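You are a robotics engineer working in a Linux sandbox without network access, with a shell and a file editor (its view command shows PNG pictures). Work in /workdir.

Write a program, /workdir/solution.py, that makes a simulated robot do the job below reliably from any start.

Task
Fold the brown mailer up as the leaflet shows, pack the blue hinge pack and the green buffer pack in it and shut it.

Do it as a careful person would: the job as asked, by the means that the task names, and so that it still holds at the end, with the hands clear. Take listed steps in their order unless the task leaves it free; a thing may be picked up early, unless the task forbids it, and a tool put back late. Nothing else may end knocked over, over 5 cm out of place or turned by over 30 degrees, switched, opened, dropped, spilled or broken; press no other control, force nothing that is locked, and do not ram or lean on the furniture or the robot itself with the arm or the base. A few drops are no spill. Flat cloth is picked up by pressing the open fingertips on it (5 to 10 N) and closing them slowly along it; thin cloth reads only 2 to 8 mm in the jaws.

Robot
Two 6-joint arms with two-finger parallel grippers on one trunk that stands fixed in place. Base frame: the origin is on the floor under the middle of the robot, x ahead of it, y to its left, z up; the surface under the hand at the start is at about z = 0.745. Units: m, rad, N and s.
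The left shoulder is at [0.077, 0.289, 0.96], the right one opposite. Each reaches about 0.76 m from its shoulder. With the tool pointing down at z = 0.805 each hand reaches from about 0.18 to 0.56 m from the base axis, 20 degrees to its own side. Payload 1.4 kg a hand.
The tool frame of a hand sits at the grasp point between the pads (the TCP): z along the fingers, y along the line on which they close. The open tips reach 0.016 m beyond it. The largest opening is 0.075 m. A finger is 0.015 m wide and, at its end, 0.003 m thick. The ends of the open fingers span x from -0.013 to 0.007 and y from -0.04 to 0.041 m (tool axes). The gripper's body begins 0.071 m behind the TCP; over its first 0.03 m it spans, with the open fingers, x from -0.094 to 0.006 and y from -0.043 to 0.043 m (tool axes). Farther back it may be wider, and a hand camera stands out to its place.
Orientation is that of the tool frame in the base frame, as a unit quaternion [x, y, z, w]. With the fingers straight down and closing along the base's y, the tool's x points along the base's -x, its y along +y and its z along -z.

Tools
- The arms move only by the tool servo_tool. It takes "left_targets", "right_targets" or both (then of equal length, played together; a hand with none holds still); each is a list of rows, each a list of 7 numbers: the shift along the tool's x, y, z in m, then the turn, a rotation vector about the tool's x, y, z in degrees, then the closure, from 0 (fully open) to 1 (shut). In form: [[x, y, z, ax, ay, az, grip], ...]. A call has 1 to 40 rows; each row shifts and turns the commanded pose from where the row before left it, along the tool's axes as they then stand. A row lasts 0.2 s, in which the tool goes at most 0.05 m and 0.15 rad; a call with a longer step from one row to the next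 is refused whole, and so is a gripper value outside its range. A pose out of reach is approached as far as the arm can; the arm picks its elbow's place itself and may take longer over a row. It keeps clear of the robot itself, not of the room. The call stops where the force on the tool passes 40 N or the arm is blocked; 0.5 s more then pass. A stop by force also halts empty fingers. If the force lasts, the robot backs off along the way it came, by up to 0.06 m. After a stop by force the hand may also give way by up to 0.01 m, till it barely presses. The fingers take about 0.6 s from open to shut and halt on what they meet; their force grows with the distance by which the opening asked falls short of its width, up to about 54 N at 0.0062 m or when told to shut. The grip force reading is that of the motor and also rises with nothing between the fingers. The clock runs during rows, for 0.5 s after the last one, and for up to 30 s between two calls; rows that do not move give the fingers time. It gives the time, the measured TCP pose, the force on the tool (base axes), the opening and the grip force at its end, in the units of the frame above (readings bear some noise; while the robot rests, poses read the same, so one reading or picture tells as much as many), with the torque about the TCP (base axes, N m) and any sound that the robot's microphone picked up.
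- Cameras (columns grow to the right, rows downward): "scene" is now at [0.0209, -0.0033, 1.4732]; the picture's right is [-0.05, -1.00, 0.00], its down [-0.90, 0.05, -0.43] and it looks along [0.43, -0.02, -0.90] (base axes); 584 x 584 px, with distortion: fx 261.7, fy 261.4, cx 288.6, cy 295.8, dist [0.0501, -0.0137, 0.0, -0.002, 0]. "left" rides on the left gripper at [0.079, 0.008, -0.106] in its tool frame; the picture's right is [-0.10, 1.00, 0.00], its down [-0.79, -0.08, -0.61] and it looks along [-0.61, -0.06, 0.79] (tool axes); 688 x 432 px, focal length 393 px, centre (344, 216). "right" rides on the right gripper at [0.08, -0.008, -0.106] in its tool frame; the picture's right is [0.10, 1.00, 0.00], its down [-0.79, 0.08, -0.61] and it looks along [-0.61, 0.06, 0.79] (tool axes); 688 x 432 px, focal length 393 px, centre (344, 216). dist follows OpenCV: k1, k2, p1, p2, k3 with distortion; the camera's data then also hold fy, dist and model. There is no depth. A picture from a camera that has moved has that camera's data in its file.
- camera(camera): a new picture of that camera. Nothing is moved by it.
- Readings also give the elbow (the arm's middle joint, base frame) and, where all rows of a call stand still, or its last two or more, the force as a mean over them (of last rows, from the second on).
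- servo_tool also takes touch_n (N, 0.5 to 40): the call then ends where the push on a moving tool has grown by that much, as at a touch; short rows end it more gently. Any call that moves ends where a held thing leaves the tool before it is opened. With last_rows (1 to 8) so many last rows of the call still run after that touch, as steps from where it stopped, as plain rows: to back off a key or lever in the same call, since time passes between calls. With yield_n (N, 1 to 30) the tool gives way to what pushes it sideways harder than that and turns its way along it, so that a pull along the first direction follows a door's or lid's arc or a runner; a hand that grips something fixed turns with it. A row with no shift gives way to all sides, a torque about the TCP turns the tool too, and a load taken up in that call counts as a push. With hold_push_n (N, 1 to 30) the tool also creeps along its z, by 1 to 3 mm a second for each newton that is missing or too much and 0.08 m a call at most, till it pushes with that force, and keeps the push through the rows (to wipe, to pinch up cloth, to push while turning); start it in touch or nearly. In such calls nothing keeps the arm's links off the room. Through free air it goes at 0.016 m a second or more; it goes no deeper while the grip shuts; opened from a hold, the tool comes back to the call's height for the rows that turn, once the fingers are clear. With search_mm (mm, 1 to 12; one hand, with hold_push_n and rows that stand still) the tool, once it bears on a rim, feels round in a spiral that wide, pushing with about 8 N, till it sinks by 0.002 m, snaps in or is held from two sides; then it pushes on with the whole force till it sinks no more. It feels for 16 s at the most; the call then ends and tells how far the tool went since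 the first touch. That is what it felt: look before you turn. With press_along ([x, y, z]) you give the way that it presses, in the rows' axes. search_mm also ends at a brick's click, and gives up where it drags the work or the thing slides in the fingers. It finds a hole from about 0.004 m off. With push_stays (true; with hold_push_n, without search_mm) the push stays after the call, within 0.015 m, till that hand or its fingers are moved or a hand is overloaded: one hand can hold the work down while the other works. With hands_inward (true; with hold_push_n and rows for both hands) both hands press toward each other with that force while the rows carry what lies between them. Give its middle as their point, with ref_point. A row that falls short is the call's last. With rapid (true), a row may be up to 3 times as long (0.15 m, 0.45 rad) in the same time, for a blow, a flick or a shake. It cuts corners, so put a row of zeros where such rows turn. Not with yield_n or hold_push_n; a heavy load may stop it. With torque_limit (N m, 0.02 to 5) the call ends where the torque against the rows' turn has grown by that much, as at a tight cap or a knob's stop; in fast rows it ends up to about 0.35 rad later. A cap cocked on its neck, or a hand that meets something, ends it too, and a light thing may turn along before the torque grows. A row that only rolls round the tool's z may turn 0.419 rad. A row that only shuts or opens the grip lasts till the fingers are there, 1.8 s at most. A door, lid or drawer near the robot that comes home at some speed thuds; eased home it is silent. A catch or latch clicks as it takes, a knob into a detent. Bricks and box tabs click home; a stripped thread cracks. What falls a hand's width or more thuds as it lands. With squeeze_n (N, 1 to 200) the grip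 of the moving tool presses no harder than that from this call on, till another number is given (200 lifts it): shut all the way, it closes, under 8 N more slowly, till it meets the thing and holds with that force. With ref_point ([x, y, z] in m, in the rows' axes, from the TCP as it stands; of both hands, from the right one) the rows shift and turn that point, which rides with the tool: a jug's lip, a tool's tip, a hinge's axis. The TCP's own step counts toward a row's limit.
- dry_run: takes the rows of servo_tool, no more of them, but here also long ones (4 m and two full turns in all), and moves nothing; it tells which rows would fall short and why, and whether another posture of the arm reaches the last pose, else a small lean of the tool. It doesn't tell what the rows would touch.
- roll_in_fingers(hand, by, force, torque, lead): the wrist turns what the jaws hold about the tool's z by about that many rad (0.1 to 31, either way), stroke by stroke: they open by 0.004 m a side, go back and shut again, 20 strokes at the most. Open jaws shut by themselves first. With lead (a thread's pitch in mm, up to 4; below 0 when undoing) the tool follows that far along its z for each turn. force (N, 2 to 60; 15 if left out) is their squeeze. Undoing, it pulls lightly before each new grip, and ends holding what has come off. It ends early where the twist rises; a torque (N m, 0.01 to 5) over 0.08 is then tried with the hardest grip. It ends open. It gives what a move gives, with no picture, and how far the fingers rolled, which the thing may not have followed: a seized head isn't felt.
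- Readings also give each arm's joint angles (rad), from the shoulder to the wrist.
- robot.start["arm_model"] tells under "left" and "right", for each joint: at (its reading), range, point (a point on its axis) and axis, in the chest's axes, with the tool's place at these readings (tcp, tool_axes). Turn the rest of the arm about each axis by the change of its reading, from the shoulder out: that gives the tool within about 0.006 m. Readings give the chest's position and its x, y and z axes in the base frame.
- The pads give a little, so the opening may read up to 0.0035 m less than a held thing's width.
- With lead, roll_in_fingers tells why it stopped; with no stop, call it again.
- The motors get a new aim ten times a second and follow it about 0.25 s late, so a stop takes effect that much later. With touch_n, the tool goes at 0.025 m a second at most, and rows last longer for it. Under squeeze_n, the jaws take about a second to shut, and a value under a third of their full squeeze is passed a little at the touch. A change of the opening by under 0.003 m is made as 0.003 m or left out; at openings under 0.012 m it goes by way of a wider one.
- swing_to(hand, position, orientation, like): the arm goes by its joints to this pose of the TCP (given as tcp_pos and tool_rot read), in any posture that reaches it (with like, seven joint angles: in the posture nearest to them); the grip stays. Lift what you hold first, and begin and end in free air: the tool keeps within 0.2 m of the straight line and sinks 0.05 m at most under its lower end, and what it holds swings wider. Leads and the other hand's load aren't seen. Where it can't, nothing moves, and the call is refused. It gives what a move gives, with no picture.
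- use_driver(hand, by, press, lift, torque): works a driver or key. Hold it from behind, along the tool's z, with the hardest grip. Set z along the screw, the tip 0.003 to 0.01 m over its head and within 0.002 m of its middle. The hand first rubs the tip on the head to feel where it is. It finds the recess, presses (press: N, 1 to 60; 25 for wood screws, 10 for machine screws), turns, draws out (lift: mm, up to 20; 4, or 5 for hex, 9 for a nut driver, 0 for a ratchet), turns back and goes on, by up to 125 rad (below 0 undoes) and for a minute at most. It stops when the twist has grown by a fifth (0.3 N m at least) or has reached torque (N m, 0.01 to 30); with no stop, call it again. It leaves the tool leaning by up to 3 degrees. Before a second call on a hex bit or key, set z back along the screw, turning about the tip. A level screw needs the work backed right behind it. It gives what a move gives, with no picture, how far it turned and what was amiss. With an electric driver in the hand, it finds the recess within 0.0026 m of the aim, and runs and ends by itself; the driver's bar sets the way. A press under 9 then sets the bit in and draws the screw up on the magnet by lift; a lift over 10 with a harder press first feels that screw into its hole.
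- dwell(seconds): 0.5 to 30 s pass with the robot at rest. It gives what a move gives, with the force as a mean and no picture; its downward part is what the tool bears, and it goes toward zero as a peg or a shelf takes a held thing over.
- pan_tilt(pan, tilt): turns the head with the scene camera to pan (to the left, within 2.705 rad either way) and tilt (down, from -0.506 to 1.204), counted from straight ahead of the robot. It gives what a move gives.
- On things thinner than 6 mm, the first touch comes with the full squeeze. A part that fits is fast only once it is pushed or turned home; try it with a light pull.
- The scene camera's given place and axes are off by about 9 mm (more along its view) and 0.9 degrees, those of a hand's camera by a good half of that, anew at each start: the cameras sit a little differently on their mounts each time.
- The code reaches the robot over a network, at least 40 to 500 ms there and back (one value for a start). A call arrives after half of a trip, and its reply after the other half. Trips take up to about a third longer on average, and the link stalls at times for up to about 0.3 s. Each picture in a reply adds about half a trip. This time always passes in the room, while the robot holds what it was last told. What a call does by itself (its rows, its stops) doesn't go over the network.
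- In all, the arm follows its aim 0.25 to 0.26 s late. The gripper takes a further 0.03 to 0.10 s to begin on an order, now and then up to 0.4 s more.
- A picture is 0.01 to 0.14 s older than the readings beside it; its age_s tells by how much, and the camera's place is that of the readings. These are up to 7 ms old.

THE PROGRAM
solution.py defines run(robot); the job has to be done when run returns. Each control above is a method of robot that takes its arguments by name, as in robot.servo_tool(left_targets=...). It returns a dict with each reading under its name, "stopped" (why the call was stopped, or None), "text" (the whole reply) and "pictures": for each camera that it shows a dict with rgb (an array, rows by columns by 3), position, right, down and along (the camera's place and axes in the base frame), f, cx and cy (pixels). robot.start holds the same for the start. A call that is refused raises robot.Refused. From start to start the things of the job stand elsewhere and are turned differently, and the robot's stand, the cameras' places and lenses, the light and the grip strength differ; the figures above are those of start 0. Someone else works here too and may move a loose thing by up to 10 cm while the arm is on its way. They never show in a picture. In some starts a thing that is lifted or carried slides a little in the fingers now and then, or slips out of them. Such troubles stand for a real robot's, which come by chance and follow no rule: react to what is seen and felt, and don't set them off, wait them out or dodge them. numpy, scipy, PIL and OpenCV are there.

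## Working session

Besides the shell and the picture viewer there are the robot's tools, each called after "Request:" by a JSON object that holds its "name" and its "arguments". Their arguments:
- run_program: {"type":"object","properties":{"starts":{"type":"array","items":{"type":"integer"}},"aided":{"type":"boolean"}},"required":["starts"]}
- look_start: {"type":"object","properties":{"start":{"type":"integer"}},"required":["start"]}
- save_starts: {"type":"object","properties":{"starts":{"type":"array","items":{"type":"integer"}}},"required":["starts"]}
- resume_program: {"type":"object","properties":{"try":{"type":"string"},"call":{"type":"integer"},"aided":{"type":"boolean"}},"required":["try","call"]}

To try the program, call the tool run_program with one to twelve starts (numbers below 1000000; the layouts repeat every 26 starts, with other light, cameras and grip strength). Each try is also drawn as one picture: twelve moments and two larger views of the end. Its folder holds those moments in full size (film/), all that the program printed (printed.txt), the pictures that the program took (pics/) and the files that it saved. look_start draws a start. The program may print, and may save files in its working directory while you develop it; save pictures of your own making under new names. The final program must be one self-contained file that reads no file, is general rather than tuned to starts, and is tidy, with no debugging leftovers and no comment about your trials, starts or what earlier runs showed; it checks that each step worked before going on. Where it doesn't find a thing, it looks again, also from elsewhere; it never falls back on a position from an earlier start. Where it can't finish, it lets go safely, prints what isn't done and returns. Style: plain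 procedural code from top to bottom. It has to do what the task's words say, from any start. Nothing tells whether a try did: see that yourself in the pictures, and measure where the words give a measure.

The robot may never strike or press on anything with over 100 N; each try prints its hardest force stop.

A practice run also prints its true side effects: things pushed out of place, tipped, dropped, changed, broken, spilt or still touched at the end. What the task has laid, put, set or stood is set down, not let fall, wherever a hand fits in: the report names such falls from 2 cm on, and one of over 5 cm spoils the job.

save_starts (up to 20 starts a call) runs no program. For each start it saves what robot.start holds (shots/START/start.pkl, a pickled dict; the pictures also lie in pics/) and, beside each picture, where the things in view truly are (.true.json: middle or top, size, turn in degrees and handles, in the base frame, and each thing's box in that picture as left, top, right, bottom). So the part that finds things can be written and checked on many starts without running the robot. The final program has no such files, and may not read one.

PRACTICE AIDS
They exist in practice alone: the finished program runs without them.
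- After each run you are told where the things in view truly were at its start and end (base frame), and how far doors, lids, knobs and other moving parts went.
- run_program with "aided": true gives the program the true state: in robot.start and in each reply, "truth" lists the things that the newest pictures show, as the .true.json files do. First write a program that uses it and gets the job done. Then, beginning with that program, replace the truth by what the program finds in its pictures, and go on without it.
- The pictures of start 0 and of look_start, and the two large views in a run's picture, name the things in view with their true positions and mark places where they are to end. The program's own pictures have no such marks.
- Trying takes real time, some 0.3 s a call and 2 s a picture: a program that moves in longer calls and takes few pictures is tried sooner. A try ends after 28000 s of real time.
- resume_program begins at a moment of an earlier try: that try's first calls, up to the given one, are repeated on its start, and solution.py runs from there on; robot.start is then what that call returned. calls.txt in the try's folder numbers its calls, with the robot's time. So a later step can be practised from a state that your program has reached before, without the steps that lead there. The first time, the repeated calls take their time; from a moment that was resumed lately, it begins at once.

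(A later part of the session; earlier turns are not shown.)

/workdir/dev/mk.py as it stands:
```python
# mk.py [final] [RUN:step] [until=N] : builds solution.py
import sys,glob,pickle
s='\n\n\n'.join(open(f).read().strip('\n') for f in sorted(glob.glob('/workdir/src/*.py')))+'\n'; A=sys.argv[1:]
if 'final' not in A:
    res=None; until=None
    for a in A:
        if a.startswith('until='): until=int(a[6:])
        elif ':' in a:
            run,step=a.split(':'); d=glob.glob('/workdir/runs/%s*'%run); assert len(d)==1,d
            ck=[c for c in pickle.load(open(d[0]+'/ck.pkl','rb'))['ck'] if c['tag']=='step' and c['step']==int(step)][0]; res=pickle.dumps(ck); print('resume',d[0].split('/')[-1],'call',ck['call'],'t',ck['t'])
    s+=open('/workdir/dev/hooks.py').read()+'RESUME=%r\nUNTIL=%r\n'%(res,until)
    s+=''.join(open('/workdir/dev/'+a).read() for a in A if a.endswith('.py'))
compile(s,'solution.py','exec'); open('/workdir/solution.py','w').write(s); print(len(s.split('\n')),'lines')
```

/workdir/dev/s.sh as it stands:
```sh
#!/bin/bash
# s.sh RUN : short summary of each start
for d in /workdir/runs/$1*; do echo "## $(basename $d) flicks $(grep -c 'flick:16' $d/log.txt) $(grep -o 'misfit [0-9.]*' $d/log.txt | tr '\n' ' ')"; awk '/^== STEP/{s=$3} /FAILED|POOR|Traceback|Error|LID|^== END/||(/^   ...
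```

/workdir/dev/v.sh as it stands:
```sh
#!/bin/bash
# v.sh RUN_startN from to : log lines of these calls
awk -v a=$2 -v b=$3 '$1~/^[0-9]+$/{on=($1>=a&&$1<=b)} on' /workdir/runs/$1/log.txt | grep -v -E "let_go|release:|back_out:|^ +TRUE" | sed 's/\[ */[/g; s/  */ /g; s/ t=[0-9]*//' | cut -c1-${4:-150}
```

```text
truly, at the start (base frame, m): brown mailer middle [0.375, -0.025, 0.746], turned -90.0 degrees; blue hinge pack middle [0.433, 0.336, 0.755], turned 71.0 degrees; brown mailer inside top [0.379, -0.025, 0.748], turned -90.0 degrees; green buffer pack middle [0.415, -0.382, 0.754], turned -94.0 degrees; brown mailer right front ear middle [0.276, -0.16, 0.746], turned to -0.0 degrees (shut 90.0, open 0.0); brown mailer right outer wall middle [0.375, -0.167, 0.746], turned to 0.0 degrees (shut 90.0, open 0.0); brown mailer right wall top middle [0.375, -0.205, 0.746], turned to 0.0 degrees (shut 90.0, open 0.0); brown mailer front wall middle [0.275, -0.025, 0.746], turned to 0.0 degrees (shut 90.0, open 0.0); brown mailer left front ear middle [0.276, 0.11, 0.746], turned to -0.0 degrees (shut 90.0, open 0.0); brown mailer right inner wall middle [0.375, -0.242, 0.746], turned to 0.0 degrees (shut 90.0, open 0.0); brown mailer left outer wall middle [0.375, 0.117, 0.746], turned to 0.0 degrees (shut 90.0, open 0.0); brown mailer left wall top middle [0.375, 0.155, 0.746], turned to 0.0 degrees (shut 90.0, open 0.0); brown mailer left inner wall middle [0.375, 0.192, 0.746], turned to 0.0 degrees (shut 90.0, open 0.0); brown mailer right back ear middle [0.474, -0.16, 0.746], turned to 0.0 degrees (shut 90.0, open 0.0); brown mailer back wall middle [0.476, -0.025, 0.746], turned to -0.0 degrees (shut 90.0, open 0.0); brown mailer left back ear middle [0.474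, 0.11, 0.746], turned to 0.0 degrees (shut 90.0, open 0.0)
truly, at the end (base frame, m): brown mailer left wall top middle [0.407, 0.101, 0.815], turned to 87.0 degrees (shut 90.0, open 0.0); brown mailer right wall top middle [0.408, -0.109, 0.815], turned to 89.8 degrees (shut 90.0, open 0.0); brown mailer left outer wall middle [0.407, 0.104, 0.781], turned to 89.6 degrees (shut 90.0, open 0.0); brown mailer right outer wall middle [0.408, -0.113, 0.781], turned to 89.6 degrees (shut 90.0, open 0.0); brown mailer left inner wall middle [0.407, 0.097, 0.781], turned to 92.4 degrees (shut 90.0, open 0.0); brown mailer right inner wall middle [0.407, -0.106, 0.781], turned to 89.6 degrees (shut 90.0, open 0.0); brown mailer left lid wing middle [0.407, 0.091, 0.787], turned to 94.2 degrees (shut 90.0, open 0.0); brown mailer right lid wing middle [0.407, -0.1, 0.787], turned to 92.5 degrees (shut 90.0, open 0.0); brown mailer front wall middle [0.34, -0.004, 0.78], turned to 89.2 degrees (shut 90.0, open 0.0); brown mailer lid middle [0.408, -0.004, 0.812], turned to 90.9 degrees (shut 90.0, open 0.0)
truly, parts that move: brown mailer right front ear turns from 90 (shut) to 0 (open) degrees: -0 at the start, -3.6 to 152.7 on the way, 89.6 at the end; brown mailer right outer wall turns from 90 (shut) to 0 (open) degrees: 0 at the start, 0 to 90.4 on the way, 89.6 at the end; brown mailer right wall top turns from 90 (shut) to 0 (open) degrees: 0 at the start, 0 to 93.8 on the way, 89.8 at the end; brown mailer front wall turns from 90 (shut) to 0 (open) degrees: 0 at the start, 0 to 137.2 on the way, 89.2 at the end; brown mailer left front ear turns from 90 (shut) to 0 (open) degrees: -0 at the start, -3.6 to 125.5 on the way, 89.6 at the end; brown mailer right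 inner wall turns from 90 (shut) to 0 (open) degrees: 0 at the start, 0 to 107.1 on the way, 89.6 at the end; brown mailer left outer wall turns from 90 (shut) to 0 (open) degrees: 0 at the start, -0.1 to 95 on the way, 89.6 at the end; brown mailer left wall top turns from 90 (shut) to 0 (open) degrees: 0 at the start, -0.2 to 90.1 on the way, 87 at the end

start 172: the program ran to its end; ended at 1209 s after 441 calls; force stops 0; side effects: none; picture: runs/102_start172/film.png
truly, at the start (base frame, m): brown mailer middle [0.375, 0.075, 0.746], turned -90.0 degrees; blue hinge pack middle [0.38, 0.419, 0.755], turned -84.0 degrees; brown mailer inside top [0.379, 0.075, 0.748], turned -90.0 degrees; green buffer pack middle [0.415, -0.283, 0.754], turned -57.0 degrees; brown mailer left wall top middle [0.375, 0.255, 0.746], turned to 0.0 degrees (shut 90.0, open 0.0); brown mailer right wall top middle [0.375, -0.105, 0.746], turned to 0.0 degrees (shut 90.0, open 0.0); brown mailer right outer wall middle [0.375, -0.067, 0.746], turned to 0.0 degrees (shut 90.0, open 0.0); brown mailer left inner wall middle [0.375, 0.292, 0.746], turned to 0.0 degrees (shut 90.0, open 0.0); brown mailer right front ear middle [0.276, -0.06, 0.746], turned to -0.0 degrees (shut 90.0, open 0.0); brown mailer left outer wall middle [0.375, 0.217, 0.746], turned to 0.0 degrees (shut 90.0, open 0.0); brown mailer right inner wall middle [0.375, -0.142, 0.746], turned to 0.0 degrees (shut 90.0, open 0.0); brown mailer left front ear middle [0.276, 0.21, 0.746], turned to -0.0 degrees (shut 90.0, open 0.0); brown mailer right back ear middle [0.474, -0.06, 0.746], turned to 0.0 degrees (shut 90.0, open 0.0); brown mailer left back ear middle [0.474, 0.21, 0.746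], turned to 0.0 degrees (shut 90.0, open 0.0); brown mailer front wall middle [0.275, 0.075, 0.746], turned to 0.0 degrees (shut 90.0, open 0.0); brown mailer back wall middle [0.476, 0.075, 0.746], turned to -0.0 degrees (shut 90.0, open 0.0)
truly, at the end (base frame, m): brown mailer right wall top middle [0.42, -0.095, 0.815], turned to 87.4 degrees (shut 90.0, open 0.0); brown mailer left wall top middle [0.404, 0.115, 0.815], turned to 89.5 degrees (shut 90.0, open 0.0); brown mailer right outer wall middle [0.42, -0.099, 0.781], turned to 89.6 degrees (shut 90.0, open 0.0); brown mailer left outer wall middle [0.404, 0.118, 0.781], turned to 89.6 degrees (shut 90.0, open 0.0); brown mailer right inner wall middle [0.419, -0.091, 0.781], turned to 91.9 degrees (shut 90.0, open 0.0); brown mailer right lid wing middle [0.419, -0.086, 0.787], turned to 92.5 degrees (shut 90.0, open 0.0); brown mailer left inner wall middle [0.405, 0.111, 0.781], turned to 89.9 degrees (shut 90.0, open 0.0); brown mailer left lid wing middle [0.405, 0.105, 0.787], turned to 92.6 degrees (shut 90.0, open 0.0); brown mailer front wall middle [0.345, 0.005, 0.78], turned to 89.2 degrees (shut 90.0, open 0.0); brown mailer lid middle [0.412, 0.01, 0.812], turned to 90.9 degrees (shut 90.0, open 0.0)
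truly, parts that move: brown mailer left wall top turns from 90 (shut) to 0 (open) degrees: 0 at the start, 0 to 94.9 on the way, 89.5 at the end; brown mailer right wall top turns from 90 (shut) to 0 (open) degrees: 0 at the start, -0.2 to 90.4 on the way, 87.4 at the end; brown mailer right outer wall turns from 90 (shut) to 0 (open) degrees: 0 at the start, -0.1 to 95.8 on the way, 89.6 at the end; brown mailer left inner wall turns from 90 (shut) to 0 (open) degrees: 0 at the start, 0 to 108.6 on the way, 89.9 at the end; brown mailer right front ear turns from 90 (shut) to 0 (open) degrees: -0 at the start, -4.3 to 125.1 on the way, 89.6 at the end; brown mailer left outer wall turns from 90 (shut) to 0 (open) degrees: 0 at the start, 0 to 90.4 on the way, 89.6 at the end; brown mailer right inner wall turns from 90 (shut) to 0 (open) degrees: 0 at the start, 0 to 109.8 on the way, 91.9 at the end; brown mailer left front ear turns from 90 (shut) to 0 (open) degrees: -0 at the start, -4.3 to 155.1 on the way, 89.6 at the end

start 183: the program ran to its end; ended at 1219 s after 448 calls; force stops 0; side effects: none; picture: runs/102_start183/film.png
truly, at the start (base frame, m): brown mailer middle [0.425, -0.025, 0.746], turned -90.0 degrees; blue hinge pack middle [0.486, 0.331, 0.755], turned 13.0 degrees; brown mailer inside top [0.429, -0.025, 0.748], turned -90.0 degrees; green buffer pack middle [0.475, -0.371, 0.754], turned -74.0 degrees; brown mailer right front ear middle [0.326, -0.16, 0.746], turned to -0.0 degrees (shut 90.0, open 0.0); brown mailer front wall middle [0.325, -0.025, 0.746], turned to 0.0 degrees (shut 90.0, open 0.0); brown mailer right outer wall middle [0.425, -0.167, 0.746], turned to 0.0 degrees (shut 90.0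, open 0.0); brown mailer right wall top middle [0.425, -0.205, 0.746], turned to 0.0 degrees (shut 90.0, open 0.0); brown mailer right inner wall middle [0.425, -0.242, 0.746], turned to 0.0 degrees (shut 90.0, open 0.0); brown mailer right back ear middle [0.524, -0.16, 0.746], turned to 0.0 degrees (shut 90.0, open 0.0); brown mailer left front ear middle [0.326, 0.11, 0.746], turned to -0.0 degrees (shut 90.0, open 0.0); brown mailer back wall middle [0.526, -0.025, 0.746], turned to -0.0 degrees (shut 90.0, open 0.0); brown mailer left inner wall middle [0.425, 0.192, 0.746], turned to 0.0 degrees (shut 90.0, open 0.0); brown mailer left outer wall middle [0.425, 0.117, 0.746], turned to 0.0 degrees (shut 90.0, open 0.0); brown mailer left wall top middle [0.425, 0.155, 0.746], turned to 0.0 degrees (shut 90.0, open 0.0); brown mailer right lid wing middle [0.626, -0.148, 0.746], turned to 0.0 degrees (shut 90.0, open 0.0)
truly, at the end (base frame, m): brown mailer left wall top middle [0.423, 0.092, 0.815], turned to 86.0 degrees (shut 90.0, open 0.0); brown mailer left outer wall middle [0.423, 0.095, 0.781], turned to 89.6 degrees (shut 90.0, open 0.0); brown mailer right wall top middle [0.415, -0.119, 0.815], turned to 89.4 degrees (shut 90.0, open 0.0); brown mailer left inner wall middle [0.423, 0.088, 0.781], turned to 93.4 degrees (shut 90.0, open 0.0); brown mailer left lid wing middle [0.422, 0.082, 0.787], turned to 93.9 degrees (shut 90.0, open 0.0); brown mailer right outer wall middle [0.415, -0.122, 0.781], turned to 89.6 degrees (shut 90.0, open 0.0); brown mailer right inner wall middle [0.415, -0.115, 0.781], turned to 90.0 degrees (shut 90.0, open 0.0); brown mailer right lid wing middle [0.415, -0.11, 0.787], turned to 91.7 degrees (shut 90.0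, open 0.0); brown mailer front wall middle [0.352, -0.011, 0.78], turned to 89.3 degrees (shut 90.0, open 0.0); brown mailer lid middle [0.419, -0.013, 0.812], turned to 90.9 degrees (shut 90.0, open 0.0)
truly, parts that move: brown mailer right front ear turns from 90 (shut) to 0 (open) degrees: -0 at the start, -3.1 to 154.3 on the way, 89.6 at the end; brown mailer front wall turns from 90 (shut) to 0 (open) degrees: 0 at the start, -0.1 to 136.8 on the way, 89.3 at the end; brown mailer right outer wall turns from 90 (shut) to 0 (open) degrees: 0 at the start, 0 to 90.4 on the way, 89.6 at the end; brown mailer right wall top turns from 90 (shut) to 0 (open) degrees: 0 at the start, -0.5 to 94.3 on the way, 89.4 at the end; brown mailer right inner wall turns from 90 (shut) to 0 (open) degrees: 0 at the start, -0.4 to 106.3 on the way, 90 at the end; brown mailer right back ear turns from 90 (shut) to 0 (open) degrees: 0 at the start, -1 to 155 on the way, 89.6 at the end; brown mailer left front ear turns from 90 (shut) to 0 (open) degrees: -0 at the start, -3.1 to 124.8 on the way, 89.6 at the end; brown mailer back wall turns from 90 (shut) to 0 (open) degrees: -0 at the start, -0 to 142 on the way, 91.1 at the end
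```

```bash
cd /workdir && dev/s.sh 102; for d in runs/102*; do echo -n "$(basename $d): "; awk '/^== STEP/{s=$3} /lock_strip:13/{n[s]++} END{print n[5], n[6]}' $d/log.txt; done; grep -h PLACED runs/102*/log.txt | tr '\n' ';' | sed 's/  */ /g'
```

```text
## 102_start162 flicks 3 misfit 1.00 
  [13] 416 LID 43 true 41.9
  [14] 439 LID 87 true 90.9
  [14] == END t=1187 box [0 0 0] -0 B=91 F=89 Lid=91 Tuck=89 lI=93 lO=90 lT=86 lW=94 lbe=90 lfe=90 rI=89 rO=90 rT=91 rW=91 rbe=90 rfe=90
## 102_start163 flicks 3 misfit 1.22 
  [13] 424 LID 41 true 41.1
  [14] 447 LID 89 true 90.9
  [14] == END t=1181 box [-1 -1  0] -0 B=91 F=89 Lid=91 Tuck=89 lI=89 lO=90 lT=91 lW=92 lbe=90 lfe=90 rI=90 rO=90 rT=89 rW=94 rbe=90 rfe=90
## 102_start164 flicks 3 misfit 1.02 
  [5]   ! 197 stopped in row 13 (left hand): the held thing left the tool; the commanded pose is now the measured one []
  [5]   ! 198 stopped (left hand): the held thing left the tool; the commanded pose is now the measured one []
  [9]   ! 324 stopped in row 9 (right hand): the held thing left the tool; the commanded pose is now the measured one []
  [9] 328 FAILED the green buffer pack is not in the jaws
  [9]   ! 345 stopped in row 8 (right hand): the held thing left the tool; the commanded pose is now the measured one []
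  [9] 349 FAILED the green buffer pack is not in the jaws
  [13] 462 LID 41 true 41.0
  [14] 485 LID 87 true 90.9
  [14] == END t=1200 box [-1  1  0] -0 B=91 F=89 Lid=91 Tuck=89 lI=93 lO=90 lT=86 lW=94 lbe=90 lfe=90 rI=91 rO=90 rT=89 rW=93 rbe=90 rfe=90
## 102_start165 flicks 12 misfit 1.14 
  [8] 389 FAILED the blue hinge pack is not in the jaws
  [13] 529 LID 41 true 41.0
  [14] 552 LID 89 true 90.9
  [14] == END t=1327 box [-1  0  0] 0 B=91 F=89 Lid=91 Tuck=89 lI=93 lO=90 lT=87 lW=90 lbe=90 lfe=90 rI=90 rO=90 rT=90 rW=90 rbe=90 rfe=90
## 102_start166 flicks 4 misfit 1.06 
  [8] 317 FAILED the blue hinge pack is not in the jaws
  [13] 448 LID 41 true 40.9
  [14] 471 LID 89 true 90.8
  [14] == END t=1191 box [-1  1  0] -0 B=91 F=89 Lid=91 Tuck=89 lI=93 lO=90 lT=86 lW=93 lbe=90 lfe=90 rI=89 rO=90 rT=90 rW=93 rbe=90 rfe=90
## 102_start167 flicks 4 misfit 1.10 
  [9] 319 FAILED the green buffer pack is not in the jaws
  [13] 432 LID 41 true 41.7
  [14] 455 LID 87 true 90.9
  [14] == END t=1167 box [ 0 -1  0] -0 B=91 F=89 Lid=91 Tuck=89 lI=90 lO=90 lT=90 lW=93 lbe=90 lfe=90 rI=94 rO=90 rT=85 rW=92 rbe=90 rfe=90
## 102_start168 flicks 3 misfit 0.91 
  [13] 436 LID 39 true 40.9
  [14] 459 LID 91 true 90.9
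  [14] == END t=1241 box [ 0 -2  0] -0 B=91 F=89 Lid=91 Tuck=89 lI=89 lO=90 lT=91 lW=92 lbe=90 lfe=90 rI=91 rO=90 rT=88 rW=93 rbe=90 rfe=90
## 102_start169 flicks 4 misfit 1.22 
  [5]   ! 213 stopped in row 20 (right hand): the held thing left the tool; the commanded pose is now the measured one []
  [8] 312 FAILED the blue hinge pack is not in the jaws
  [13] 456 LID 39 true 40.0
  [14] 479 LID 83 true 90.9
  [14] == END t=1328 box [-1 -1  0] -0 B=91 F=89 Lid=91 Tuck=89 lI=89 lO=90 lT=90 lW=92 lbe=90 lfe=90 rI=92 rO=90 rT=87 rW=94 rbe=90 rfe=90
## 102_start170 flicks 4 misfit 1.06 
  [13] 436 LID 41 true 41.6
  [14] 459 LID 91 true 90.9
  [14] == END t=1194 box [ 0 -2  0] -0 B=91 F=89 Lid=91 Tuck=89 lI=89 lO=90 lT=91 lW=91 lbe=90 lfe=90 rI=93 rO=90 rT=86 rW=94 rbe=90 rfe=90
## 102_start171 flicks 3 misfit 1.16 
  [10]   ! 336 stopped in row 37 (right hand): the force on the tool passed its limit at 40 N (the readings are from after the stop); the commanded pose is now the measured one 
  [13] 420 LID 39 true 41.2
  [14] 443 LID 87 true 90.9
  [14] == END t=1141 box [-1  1  0] 0 B=91 F=89 Lid=91 Tuck=89 lI=92 lO=90 lT=87 lW=94 lbe=90 lfe=90 rI=90 rO=90 rT=90 rW=92 rbe=90 rfe=90
## 102_start172 flicks 3 misfit 0.91 
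  [13] 418 LID 41 true 41.5
  [14] 441 LID 91 true 90.9
  [14] == END t=1209 box [ 0 -2  0] -0 B=91 F=89 Lid=91 Tuck=89 lI=90 lO=90 lT=90 lW=93 lbe=90 lfe=90 rI=92 rO=90 rT=87 rW=92 rbe=90 rfe=90
## 102_start183 flicks 4 misfit 1.08 
  [13] 425 LID 41 true 40.9
  [14] 448 LID 87 true 90.9
  [14] == END t=1219 box [-1  1  0] -0 B=91 F=89 Lid=91 Tuck=89 lI=93 lO=90 lT=86 lW=94 lbe=90 lfe=90 rI=90 rO=90 rT=89 rW=92 rbe=90 rfe=90
102_start162: 2 1
102_start163: 2 2
102_start164: 2 1
102_start165: 2 2
102_start166: 3 1
102_start167: 1 1
102_start168: 1 2
102_start169: 1 1
102_start170: 3 1
102_start171: 2 1
102_start172: 1 2
102_start183: 2 1
 PLACED [ 8.6 35.7 12. ] -0.28479447157358384 0; PLACED [ 4.6 -39.2 11. ] 0.6589563777101176 0; PLACED [ 3.4 36.4 12. ] -0.06688410477025708 0; PLACED [ 6.1 -38.9 11. ] -0.0013093120897280652 0; PLACED [ 3.6 37.8 12. ] 179.95703533054694 0; PLACED [ 5.4 -39.2 11. ] 0.10894100264954876 0; PLACED [12. 36.3 12. ] 179.84684899009028 0; PLACED [ 4.8 -37.2 11. ] -0.18866183046955282 0; PLACED [ 6. 35.1 12. ] -0.9077107137255378 0; PLACED [ 4.4 -40. 11. ] 0.12388198854252697 0; PLACED [ 8.5 34.1 12. ] -0.8267879584369101 0; PLACED [ 2.9 -39.9 11. ] 0.19614482413426848 0; PLACED [ 2.6 35. 12. ] 180.42524361953835 0; PLACED [ 1.6 -37.8 11. ] 0.35054222285096737 0; PLACED [ 4.4 35.7 12. ] 0.22648627088316786 0; PLACED [ 8.9 -39.6 11. ] 0.12219416839978159 0; PLACED [ 4.2 35.2 12. ] 0.3896845417940753 0; PLACED [ 4.8 -36.2 11. ] -0.5180203337907396 0; PLACED [ 5.6 36.5 12. ] 180.04830650826204 0; PLACED [ 3.2 -38.6 11. ] 0.09914941428111268 0; PLACED [ 7.5 33.6 12. ] 0.4584771163933068 0; PLACED [ 5.7 -37.5 11. ] 0.4613933577136995 0; PLACED [ 7.4 36.8 12. ] 179.30234198132808 0; PLACED [ 4. -37.7 11. ] 0.3243198235755742 0;
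```

```bash
cd /workdir && dev/v.sh 102_start165 378 389 190; echo; dev/v.sh 102_start166 308 317 190; echo; dev/v.sh 102_start167 308 319 190;  echo; dev/v.sh 102_start169 302 312 190; echo; dev/v.sh 102_start164 318 349 190 | grep -E "PACK|SPOT|put_in|!|FAILED"
```

```text
378 r fold_side_wall:32 [0 103 131] e [0 0 1] 0 F [-1 -1 -2] op 0 | box [-1 1 0] -0 
381 SURVEY survey_side:4 at 416 1 -0.3 moved 0 0 q=0.93 miss=11 extra=0 F=88 B=89 Lid=1 
== STEP 7 centre_mailer call 381
382 SURVEY centre_mailer:3 at 416 1 -0.4 moved -0 0 q=0.93 miss=11 extra=0 F=88 B=89 Lid=1 
== STEP 8 pack blue hinge pack call 382
383 SURVEY pack:2 at 416 1 -0.4 moved 0 0 q=0.94 miss=10 extra=0 F=88 B=89 Lid=1 
383 SPOT blue [-46.1 338.7] true [-41.6 345.7 9. ] 152 0
383 SPOT green [46.4 -345.1] true [51.1 -352.5 8. ] -4 0
384 SURVEY centre_mailer:3 at 416 1 -0.3 moved 0 0 q=0.95 miss=11 extra=0 F=88 B=89 Lid=1 
384 PACK blue hinge pack scene [376.8 344. -25.7] true (array([376.6, 346.9, 753.9]), 152, 0)
384 SPOT blue [-45.7 338.8] true [-41.2 345.7 9. ] 152 0
385 l look_closely:5 [-69 356 83] e [-1 0 -2] 0 F [-2 0 1] op 75 | box [-1 0 0] -0 
386 PACK blue hinge pack left [376.2 353.3 151.2] true (array([376.6, 346.9, 753.9]), 152, 0)
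387 l take_pack:2 [-43 352 37] e [-1 0 0] 0 F [0 0 2] op 75 | box [-1 0 0] -0 
388 l take_pack:3 [-43 352 8] e [-1 0 1] 0 F [0 0 1] op 75 | box [-1 0 0] -0 
389 l take_pack:4 [-46 352 6] e [-4 -1 -1] 1 F [-1 0 0] op 0 | box [-1 0 0] -0 
389 FAILED the blue hinge pack is not in the jaws

309 SURVEY survey_side:4 at 419 -1 -0.5 moved 0 0 q=0.86 miss=0 extra=0 F=88 B=89 Lid=1 
== STEP 7 centre_mailer call 309
310 SURVEY centre_mailer:3 at 419 -1 -0.5 moved -0 -0 q=0.87 miss=0 extra=0 F=88 B=88 Lid=1 
== STEP 8 pack blue hinge pack call 310
311 SURVEY pack:2 at 419 -1 -0.5 moved -0 0 q=0.86 miss=0 extra=0 F=88 B=88 Lid=1 
311 SPOT blue [-53.4 315.4] true [-49.4 321.7 9. ] -81 0
311 SPOT green [-35. -382.6] true [-32.4 -390.2 8. ] -17 0
312 SURVEY centre_mailer:3 at 419 -1 -0.5 moved 0 -0 q=0.86 miss=0 extra=0 F=88 B=88 Lid=1 
312 PACK blue hinge pack scene [372.4 318.7 98.8] true (array([372.3, 321.4, 753.8]), 99, 0)
312 SPOT blue [-53. 315.5] true [-49.8 321.8 9. ] -81 0
313 l look_closely:5 [-55 350 84] e [-1 1 -1] 1 F [0 2 0] op 75 | box [0 1 0] 0 
314 PACK blue hinge pack left [368.2 320.8 99.1] true (array([372.3, 321.4, 753.8]), 99, 0)
315 l take_pack:2 [-57 322 35] e [-3 0 -2] 0 F [1 1 1] op 75 | box [0 1 0] 0 
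316 l take_pack:3 [-59 322 5] e [-5 1 -2] 0 F [-1 -1 0] op 75 | box [0 1 0] 0 
317 l take_pack:4 [-59 321 3] e [-5 0 -4] 0 F [1 1 0] op 0 | box [0 1 0] 0 
317 FAILED the blue hinge pack is not in the jaws

308 l put_in:23 [5 32 10] e [-2 -1 1] 0 F [1 -1 0] op 64 | box [0 0 0] 0 
309 l put_in:24 [-22 234 141] e [1 1 2] 0 F [3 -2 1] op 64 | box [0 0 0] 0 
312 SURVEY pack:7 at 416 1 1.1 moved -0 0 q=0.84 miss=554 extra=0 F=88 B=89 Lid=1 
312 SPOT blue [10. 35.] true [8.5 34.1 12. ] -1 0
 PLACED [8.5 34.1 12. ] -0.8267879584369101 0
== STEP 9 pack green buffer pack call 312
313 SURVEY pack:2 at 416 1 1.1 moved 0 -0 q=0.83 miss=553 extra=0 F=88 B=88 Lid=1 
313 SPOT green [-40.4 -321.5] true [-37.2 -327.7 8. ] 1 0
313 SPOT blue [9.9 35.1] true [8.4 34.1 12. ] -1 0
314 SURVEY centre_mailer:3 at 416 1 1.1 moved 0 0 q=0.83 miss=552 extra=0 F=88 B=89 Lid=1 
314 PACK green buffer pack scene [386. -326.1 2. ] true (array([384.6, -327.3, 752.9]), 2, 0)
314 SPOT green [-40.8 -321.4] true [-37.4 -327.7 8. ] 1 0
315 r look_closely:5 [-68 326 83] e [-2 0 -2] 0 F [0 1 0] op 75 | box [0 0 0] 0 
316 PACK green buffer pack right [382.9 -330.5 2.1] true (array([384.6, -327.3, 752.9]), 2, 0)
317 r take_pack:2 [-40 330 35] e [-1 -1 -2] 0 F [0 0 1] op 75 | box [0 0 0] 0 
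318 r take_pack:3 [-41 330 7] e [-2 0 0] 0 F [0 1 1] op 75 | box [0 0 0] 0 
319 r take_pack:4 [-42 330 6] e [-3 0 -1] 0 F [1 0 1] op 0 | box [0 0 0] 0 
319 FAILED the green buffer pack is not in the jaws

304 SURVEY survey_side:4 at 413 -0 1.5 moved -0 -0 q=0.94 miss=0 extra=0 F=88 B=89 Lid=1 
== STEP 7 centre_mailer call 304
305 SURVEY centre_mailer:3 at 413 -1 1.5 moved 0 -0 q=0.92 miss=0 extra=0 F=88 B=89 Lid=1 
== STEP 8 pack blue hinge pack call 305
306 SURVEY pack:2 at 413 -1 1.5 moved 0 0 q=0.91 miss=0 extra=0 F=88 B=89 Lid=1 
306 SPOT blue [81.9 423.8] true [86.1 430.3 9. ] -7 0
306 SPOT green [73.6 -223.8] true [78.3 -228.6 8. ] 2 0
307 SURVEY centre_mailer:3 at 413 -0 1.5 moved -0 0 q=0.92 miss=0 extra=0 F=88 B=89 Lid=1 
307 PACK blue hinge pack scene [488.1 430.7 175.8] true (array([487.8, 431.9, 753.2]), 175, 0)
307 SPOT blue [82.2 423.7] true [86.4 430.3 9. ] -7 0
308 l look_closely:5 [56 430 84] e [-1 -2 -1] 1 F [1 0 0] op 75 | box [-1 -1 0] 0 
309 PACK blue hinge pack left [489. 433.7 -5. ] true (array([487.8, 431.9, 753.2]), 175, 0)
310 l take_pack:2 [88 431 35] e [0 -1 -2] 0 F [0 -1 1] op 75 | box [-1 -1 0] 0 
311 l take_pack:3 [96 435 23] e [9 3 16] 2 F [-3 -1 9] op 75 | box [-1 -1 0] 0 
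312 l take_pack:4 [104 448 24] e [16 16 17] 5 F [-1 3 6] op 0 | box [-1 -1 0] 0 
312 FAILED the blue hinge pack is not in the jaws

319 PACK green buffer pack right [363.9 -362.4 167.5] true (array([364.7, -358. , 752.4]), 168, 0)
 ! 324 stopped in row 9 (right hand): the held thing left the tool; the commanded pose is now the measured one []
328 r put_in:17 [-7 230 35] e [1 0 0] 0 F [-1 0 1] op 0 | box [-1 1 0] 0 
328 FAILED the green buffer pack is not in the jaws
337 SPOT green [-7.5 -349.7] true [-3.8 -356.1 8. ] 0 0
337 SPOT blue [6.1 37.9] true [3.4 37.9 12. ] 180 0
338 PACK green buffer pack scene [412.1 -355.3 0.6] true (array([409.7, -356.1, 752.4]), 180, 0)
338 SPOT green [-7.6 -349.6] true [-4. -356.1 8. ] 0 0
340 PACK green buffer pack right [409.6 -360. 180. ] true (array([409.7, -356.1, 752.4]), 180, 0)
 ! 345 stopped in row 8 (right hand): the held thing left the tool; the commanded pose is now the measured one []
349 r put_in:17 [-8 230 34] e [0 0 -1] 0 F [0 0 -1] op 0 | box [-1 1 0] 0 
349 FAILED the green buffer pack is not in the jaws
```

```bash
cd /workdir && grep -E "flick:16|flick:21|== STEP [156]|lift_strip:6|bend_up_back_ear:7" runs/102_start165/log.txt | sed 's/\[ */[/g; s/  */ /g' | cut -c1-150; dev/v.sh 102_start171 328 342 170
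```

```text
== STEP 1 raise_end_walls call 53 t=82
70 t=126 l flick:16 [92 115 49] e [-3 21 -4] 5 F [0 5 1] op 75 | box [0 0 0] -0 lbe=38
72 t=128 l flick:21 [98 77 64] e [3 2 1] 1 F [-2 0 0] op 75 | box [0 0 0] -0 lbe=16
76 t=136 l bend_up_back_ear:7 [106 136 24] e [-3 0 0] 0 F [-2 1 1] op 0 | box [0 0 0] -0 lbe=12
82 t=147 l flick:16 [93 101 51] e [-2 6 -2] 2 F [-1 1 0] op 75 | box [0 0 0] -0 lbe=55
89 t=157 l flick:16 [90 100 51] e [-5 5 -2] 1 F [-1 1 -1] op 75 | box [0 0 0] -0 lbe=56
96 t=168 l flick:16 [91 98 53] e [-4 4 0] 1 F [0 1 -2] op 75 | box [0 0 0] -0 lbe=58
99 t=173 l flick:21 [95 75 66] e [0 0 2] 0 F [-2 1 0] op 75 | box [0 0 0] -0 
103 t=181 l bend_up_back_ear:7 [107 138 22] e [-1 2 -1] 1 F [0 2 1] op 2 | box [0 0 0] -0 lbe=37
== STEP 5 fold_side_wall first call 191 t=466
199 t=484 l flick:16 [0 194 55] e [0 -1 1] 0 F [3 -1 -1] op 30 | box [-1 0 0] -0 
206 t=494 l flick:16 [-1 195 55] e [-1 -1 0] 1 F [0 -1 -1] op 30 | box [-1 0 0] -0 
213 t=504 l flick:16 [-1 195 56] e [-1 0 1] 0 F [0 0 -1] op 30 | box [-1 0 0] -0 
216 t=509 l flick:21 [0 177 66] e [0 -1 0] 0 F [0 -1 -1] op 30 | box [-1 0 0] -0 
220 t=521 l lift_strip:6 [-15 205 29] e [-1 0 1] 0 F [0 0 -1] op 0 | box [-1 -1 0] -0 
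226 t=531 l flick:16 [1 194 56] e [1 -1 2] 1 F [2 0 0] op 30 | box [-1 -1 0] -0 
233 t=541 l flick:16 [1 195 59] e [1 0 4] 1 F [-1 0 -1] op 30 | box [-1 -1 0] -0 
240 t=551 l flick:16 [-1 195 55] e [-1 0 0] 1 F [0 0 0] op 30 | box [-1 -1 0] -0 
243 t=556 l flick:21 [1 177 66] e [1 -1 0] 0 F [0 1 -1] op 30 | box [-1 -1 0] -0 
247 t=568 l lift_strip:6 [-12 204 30] e [2 -1 1] 1 F [0 2 0] op 0 | box [1 -3 0] -1 
253 t=579 l flick:16 [0 220 49] e [0 25 -4] 5 F [-1 5 0] op 30 | box [1 -3 0] -1 lI=12 lO=7 lT=13
255 t=582 l flick:21 [-1 199 64] e [-1 21 -2] 4 F [0 5 2] op 30 | box [1 -3 0] -1 lI=18 lO=0 lT=40
259 t=594 l lift_strip:6 [-14 205 27] e [0 1 -2] 0 F [1 1 0] op 2 | box [1 -3 0] -1 lI=7 lO=7 lT=22
== STEP 6 fold_side_wall second call 305 t=708
333 t=780 r flick:16 [-3 217 56] e [-3 22 0] 5 F [-1 -4 -1] op 30 | box [-3 4 0] -0 rI=11 rO=11 rT=12
335 t=783 r flick:21 [-2 195 66] e [-2 18 0] 4 F [0 -3 1] op 30 | box [-3 4 0] -0 rI=16 rT=30
339 t=795 r lift_strip:6 [-14 205 30] e [0 0 2] 0 F [1 0 0] op 2 | box [-3 4 0] -0 rI=8 rO=8 rT=19
== STEP 10 fold_tuck left call 442 t=982
== STEP 11 fold_wing left call 461 t=1039
== STEP 12 fold_wing right call 485 t=1111
== STEP 13 tip_lid right call 509 t=1184
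== STEP 14 shut_lid right call 529 t=1243
329 SURVEY pack:7 at 414 1 -0.6 moved -0 -0 q=0.82 miss=1170 extra=2 F=88 B=89 Lid=1 
329 SPOT green [3.2 -38.5] true [3.2 -38.6 11. ] 0 0
 PLACED [3.2 -38.6 11. ] 0.09914941428111268 0
== STEP 10 fold_tuck left call 329
330 SURVEY centre_mailer:3 at 414 1 -0.5 moved 0 -0 q=0.84 miss=1166 extra=3 F=88 B=89 Lid=1 
331 r grip_side_wall:2 [-39 107 45] e [-3 2 0] 0 F [-1 1 1] op 30 | box [-1 1 0] -0 
332 r grip_side_wall:3 [-38 107 45] e [-2 2 0] 0 F [0 0 2] op 9 | box [-1 -2 0] -0 
333 r grip_side_wall:4 [-42 108 42] e [-6 3 -3] 1 F [-1 0 20] op 9 | box [-1 -2 0] -0 
334 l fold_tuck:4 [65 66 232] e [-2 0 2] 0 F [4 0 1] op 46 | box [-1 -1 0] -0 
335 l fold_tuck:5 [64 66 231] e [-2 0 1] 0 F [1 0 1] op 2 | box [-1 -1 0] -0 
 ! 336 stopped in row 37 (right hand): the force on the tool passed its limit at 40 N (the readings are from after the stop); the commanded pose is now the measured one [
340 l fold_tuck:6 [76 55 183] e [-7 -11 9] 3 F [-4 -3 3] op 3 | box [4 -1 5] -4 B=87 Lid=-8 Tuck=128 rI=92
341 wait 10 | box [3 -1 5] -4 
342 l fold_tuck:8 [22 64 202] e [-7 -2 -1] 2 F [1 1 0] op 2 | box [-6 -3 1] 1 B=90 Lid=3 Tuck=78
```

```bash
cd /workdir && python3 dev/mk.py final && cp solution.py final_103.py && awk 'length>110{print FILENAME": "FNR}' solution.py; grep -n -i -E "truth|open\(|pickle|debug|print\(|start [0-9]|run [0-9]" solution.py; python3 -m pyflakes solution.py 2>&1 | head; diff final_097.py solution.py | wc -l
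```

```text
1672 lines
1670:            print(f'Not done, because {trouble}:', ', '.join(name for name, *_ in STEPS[index:]))
python3.13: No module named pyflakes
41
```

Request:
{"name": "run_program", "arguments": {"starts": [254,255,256,257,258,259,260,261,262,263,264,265]}}

```text
start 254: the program ran to its end; ended at 1152 s after 437 calls; force stops 0; side effects: none; picture: runs/103_start254/film.png
truly, at the start (base frame, m): brown mailer middle [0.425, -0.025, 0.746], turned -90.0 degrees; blue hinge pack middle [0.471, 0.326, 0.755], turned -110.0 degrees; brown mailer inside top [0.429, -0.025, 0.748], turned -90.0 degrees; green buffer pack middle [0.493, -0.383, 0.754], turned -87.0 degrees; brown mailer right front ear middle [0.326, -0.16, 0.746], turned to -0.0 degrees (shut 90.0, open 0.0); brown mailer front wall middle [0.325, -0.025, 0.746], turned to 0.0 degrees (shut 90.0, open 0.0); brown mailer left front ear middle [0.326, 0.11, 0.746], turned to -0.0 degrees (shut 90.0, open 0.0); brown mailer right outer wall middle [0.425, -0.167, 0.746], turned to 0.0 degrees (shut 90.0, open 0.0); brown mailer right wall top middle [0.425, -0.205, 0.746], turned to 0.0 degrees (shut 90.0, open 0.0); brown mailer left outer wall middle [0.425, 0.117, 0.746], turned to 0.0 degrees (shut 90.0, open 0.0); brown mailer left wall top middle [0.425, 0.155, 0.746], turned to 0.0 degrees (shut 90.0, open 0.0); brown mailer right inner wall middle [0.425, -0.242, 0.746], turned to 0.0 degrees (shut 90.0, open 0.0); brown mailer left inner wall middle [0.425, 0.192, 0.746], turned to 0.0 degrees (shut 90.0, open 0.0); brown mailer right back ear middle [0.524, -0.16, 0.746], turned to 0.0 degrees (shut 90.0, open 0.0); brown mailer left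 back ear middle [0.524, 0.11, 0.746], turned to 0.0 degrees (shut 90.0, open 0.0); brown mailer back wall middle [0.526, -0.025, 0.746], turned to -0.0 degrees (shut 90.0, open 0.0)
truly, at the end (base frame, m): brown mailer left wall top middle [0.407, 0.105, 0.815], turned to 86.6 degrees (shut 90.0, open 0.0); brown mailer right wall top middle [0.404, -0.106, 0.815], turned to 90.3 degrees (shut 90.0, open 0.0); brown mailer left outer wall middle [0.407, 0.108, 0.781], turned to 89.6 degrees (shut 90.0, open 0.0); brown mailer right outer wall middle [0.404, -0.109, 0.781], turned to 89.6 degrees (shut 90.0, open 0.0); brown mailer left inner wall middle [0.407, 0.101, 0.781], turned to 92.8 degrees (shut 90.0, open 0.0); brown mailer right inner wall middle [0.404, -0.102, 0.781], turned to 89.1 degrees (shut 90.0, open 0.0); brown mailer left lid wing middle [0.407, 0.095, 0.787], turned to 93.1 degrees (shut 90.0, open 0.0); brown mailer right lid wing middle [0.404, -0.096, 0.787], turned to 92.8 degrees (shut 90.0, open 0.0); brown mailer front wall middle [0.339, 0.0, 0.78], turned to 89.2 degrees (shut 90.0, open 0.0); brown mailer lid middle [0.406, 0.0, 0.812], turned to 90.9 degrees (shut 90.0, open 0.0)
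truly, parts that move: brown mailer right front ear turns from 90 (shut) to 0 (open) degrees: -0 at the start, -2.6 to 153.6 on the way, 89.6 at the end; brown mailer front wall turns from 90 (shut) to 0 (open) degrees: 0 at the start, 0 to 136.5 on the way, 89.2 at the end; brown mailer left front ear turns from 90 (shut) to 0 (open) degrees: -0 at the start, -2.6 to 125.5 on the way, 89.6 at the end; brown mailer right outer wall turns from 90 (shut) to 0 (open) degrees: 0 at the start, 0 to 90.4 on the way, 89.6 at the end; brown mailer right wall top turns from 90 (shut) to 0 (open) degrees: 0 at the start, 0 to 93.6 on the way, 90.3 at the end; brown mailer left outer wall turns from 90 (shut) to 0 (open) degrees: 0 at the start, -0.1 to 94.7 on the way, 89.6 at the end; brown mailer left wall top turns from 90 (shut) to 0 (open) degrees: 0 at the start, -0.2 to 89.8 on the way, 86.6 at the end; brown mailer right inner wall turns from 90 (shut) to 0 (open) degrees: 0 at the start, 0 to 107.2 on the way, 89.1 at the end

start 255: the program ran to its end; ended at 1302 s after 451 calls; force stops 0; side effects: none; picture: runs/103_start255/film.png
truly, at the start (base frame, m): brown mailer middle [0.375, 0.025, 0.746], turned -90.0 degrees; blue hinge pack middle [0.369, 0.388, 0.755], turned 45.0 degrees; brown mailer inside top [0.379, 0.025, 0.748], turned -90.0 degrees; green buffer pack middle [0.391, -0.333, 0.754], turned -66.0 degrees; brown mailer left wall top middle [0.375, 0.205, 0.746], turned to 0.0 degrees (shut 90.0, open 0.0); brown mailer left outer wall middle [0.375, 0.167, 0.746], turned to 0.0 degrees (shut 90.0, open 0.0); brown mailer left inner wall middle [0.375, 0.242, 0.746], turned to 0.0 degrees (shut 90.0, open 0.0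); brown mailer left front ear middle [0.276, 0.16, 0.746], turned to -0.0 degrees (shut 90.0, open 0.0); brown mailer left back ear middle [0.474, 0.16, 0.746], turned to 0.0 degrees (shut 90.0, open 0.0); brown mailer front wall middle [0.275, 0.025, 0.746], turned to 0.0 degrees (shut 90.0, open 0.0); brown mailer back wall middle [0.476, 0.025, 0.746], turned to -0.0 degrees (shut 90.0, open 0.0); brown mailer left lid wing middle [0.576, 0.148, 0.746], turned to 0.0 degrees (shut 90.0, open 0.0); brown mailer right inner wall middle [0.375, -0.192, 0.746], turned to 0.0 degrees (shut 90.0, open 0.0); brown mailer lid middle [0.574, 0.025, 0.746], turned to 0.0 degrees (shut 90.0, open 0.0); brown mailer right wall top middle [0.375, -0.155, 0.746], turned to 0.0 degrees (shut 90.0, open 0.0); brown mailer right front ear middle [0.276, -0.11, 0.746], turned to -0.0 degrees (shut 90.0, open 0.0)
truly, at the end (base frame, m): brown mailer left wall top middle [0.413, 0.106, 0.815], turned to 89.2 degrees (shut 90.0, open 0.0); brown mailer right wall top middle [0.421, -0.104, 0.815], turned to 84.7 degrees (shut 90.0, open 0.0); brown mailer left outer wall middle [0.413, 0.11, 0.781], turned to 89.6 degrees (shut 90.0, open 0.0); brown mailer left inner wall middle [0.413, 0.103, 0.781], turned to 90.2 degrees (shut 90.0, open 0.0); brown mailer right outer wall middle [0.421, -0.107, 0.781], turned to 89.6 degrees (shut 90.0, open 0.0); brown mailer left lid wing middle [0.414, 0.097, 0.787], turned to 92.2 degrees (shut 90.0, open 0.0); brown mailer right inner wall middle [0.421, -0.1, 0.782], turned to 94.6 degrees (shut 90.0, open 0.0); brown mailer right lid wing middle [0.42, -0.095, 0.787], turned to 92.7 degrees (shut 90.0, open 0.0); brown mailer front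 wall middle [0.35, -0.001, 0.78], turned to 89.2 degrees (shut 90.0, open 0.0); brown mailer lid middle [0.417, 0.001, 0.812], turned to 90.9 degrees (shut 90.0, open 0.0)
truly, parts that move: brown mailer left wall top turns from 90 (shut) to 0 (open) degrees: 0 at the start, 0 to 96.3 on the way, 89.2 at the end; brown mailer left outer wall turns from 90 (shut) to 0 (open) degrees: 0 at the start, 0 to 90.4 on the way, 89.6 at the end; brown mailer left inner wall turns from 90 (shut) to 0 (open) degrees: 0 at the start, 0 to 111.4 on the way, 90.2 at the end; brown mailer left front ear turns from 90 (shut) to 0 (open) degrees: -0 at the start, -2.5 to 153.9 on the way, 89.6 at the end; brown mailer left back ear turns from 90 (shut) to 0 (open) degrees: 0 at the start, -1.1 to 156.9 on the way, 89.6 at the end; brown mailer front wall turns from 90 (shut) to 0 (open) degrees: 0 at the start, 0 to 136.4 on the way, 89.2 at the end; brown mailer back wall turns from 90 (shut) to 0 (open) degrees: -0 at the start, -0 to 142.5 on the way, 91.1 at the end; brown mailer left lid wing turns from 90 (shut) to 0 (open) degrees: 0 at the start, -0.1 to 156.2 on the way, 92.2 at the end

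start 256: the program ran to its end; ended at 1246 s after 442 calls; force stops 0; side effects: none; picture: runs/103_start256/film.png
truly, at the start (base frame, m): brown mailer middle [0.375, -0.075, 0.746], turned -90.0 degrees; blue hinge pack middle [0.362, 0.272, 0.755], turned -14.0 degrees; brown mailer inside top [0.379, -0.075, 0.748], turned -90.0 degrees; green buffer pack middle [0.387, -0.427, 0.754], turned -90.0 degrees; brown mailer left front ear middle [0.276, 0.06, 0.746], turned to -0.0 degrees (shut 90.0, open 0.0); brown mailer left outer wall middle [0.375, 0.067, 0.746], turned to 0.0 degrees (shut 90.0, open 0.0); brown mailer front wall middle [0.275, -0.075, 0.746], turned to 0.0 degrees (shut 90.0, open 0.0); brown mailer left wall top middle [0.375, 0.105, 0.746], turned to 0.0 degrees (shut 90.0, open 0.0); brown mailer left inner wall middle [0.375, 0.142, 0.746], turned to 0.0 degrees (shut 90.0, open 0.0); brown mailer right front ear middle [0.276, -0.21, 0.746], turned to -0.0 degrees (shut 90.0, open 0.0); brown mailer right wall top middle [0.375, -0.255, 0.746], turned to 0.0 degrees (shut 90.0, open 0.0); brown mailer right outer wall middle [0.375, -0.217, 0.746], turned to 0.0 degrees (shut 90.0, open 0.0); brown mailer right inner wall middle [0.375, -0.292, 0.746], turned to 0.0 degrees (shut 90.0, open 0.0); brown mailer left back ear middle [0.474, 0.06, 0.746], turned to 0.0 degrees (shut 90.0, open 0.0); brown mailer back wall middle [0.476, -0.075, 0.746], turned to -0.0 degrees (shut 90.0, open 0.0); brown mailer right back ear middle [0.474, -0.21, 0.746], turned to 0.0 degrees (shut 90.0, open 0.0)
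truly, at the end (base frame, m): brown mailer left wall top middle [0.407, 0.112, 0.815], turned to 86.5 degrees (shut 90.0, open 0.0); brown mailer right wall top middle [0.419, -0.098, 0.814], turned to 90.5 degrees (shut 90.0, open 0.0); brown mailer left outer wall middle [0.407, 0.116, 0.781], turned to 89.6 degrees (shut 90.0, open 0.0); brown mailer right outer wall middle [0.419, -0.101, 0.781], turned to 89.6 degrees (shut 90.0, open 0.0); brown mailer left inner wall middle [0.408, 0.109, 0.781], turned to 92.9 degrees (shut 90.0, open 0.0); brown mailer right inner wall middle [0.419, -0.094, 0.781], turned to 88.9 degrees (shut 90.0, open 0.0); brown mailer left lid wing middle [0.408, 0.103, 0.787], turned to 93.7 degrees (shut 90.0, open 0.0); brown mailer right lid wing middle [0.418, -0.088, 0.787], turned to 92.5 degrees (shut 90.0, open 0.0); brown mailer front wall middle [0.346, 0.004, 0.78], turned to 89.2 degrees (shut 90.0, open 0.0); brown mailer lid middle [0.413, 0.007, 0.812], turned to 90.9 degrees (shut 90.0, open 0.0)
truly, parts that move: brown mailer left front ear turns from 90 (shut) to 0 (open) degrees: -0 at the start, -3 to 124.6 on the way, 89.6 at the end; brown mailer left outer wall turns from 90 (shut) to 0 (open) degrees: 0 at the start, -0.2 to 94.6 on the way, 89.6 at the end; brown mailer front wall turns from 90 (shut) to 0 (open) degrees: 0 at the start, 0 to 136.8 on the way, 89.2 at the end; brown mailer left wall top turns from 90 (shut) to 0 (open) degrees: 0 at the start, -0.2 to 89.5 on the way, 86.5 at the end; brown mailer left inner wall turns from 90 (shut) to 0 (open) degrees: 0 at the start, 0 to 111.8 on the way, 92.9 at the end; brown mailer right front ear turns from 90 (shut) to 0 (open) degrees: -0 at the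 start, -3 to 153.3 on the way, 89.6 at the end; brown mailer right wall top turns from 90 (shut) to 0 (open) degrees: 0 at the start, 0 to 95.4 on the way, 90.5 at the end; brown mailer right outer wall turns from 90 (shut) to 0 (open) degrees: 0 at the start, -0.1 to 90.4 on the way, 89.6 at the end

start 257: the program ran to its end; ended at 1228 s after 433 calls; force stops 0; side effects: none; picture: runs/103_start257/film.png
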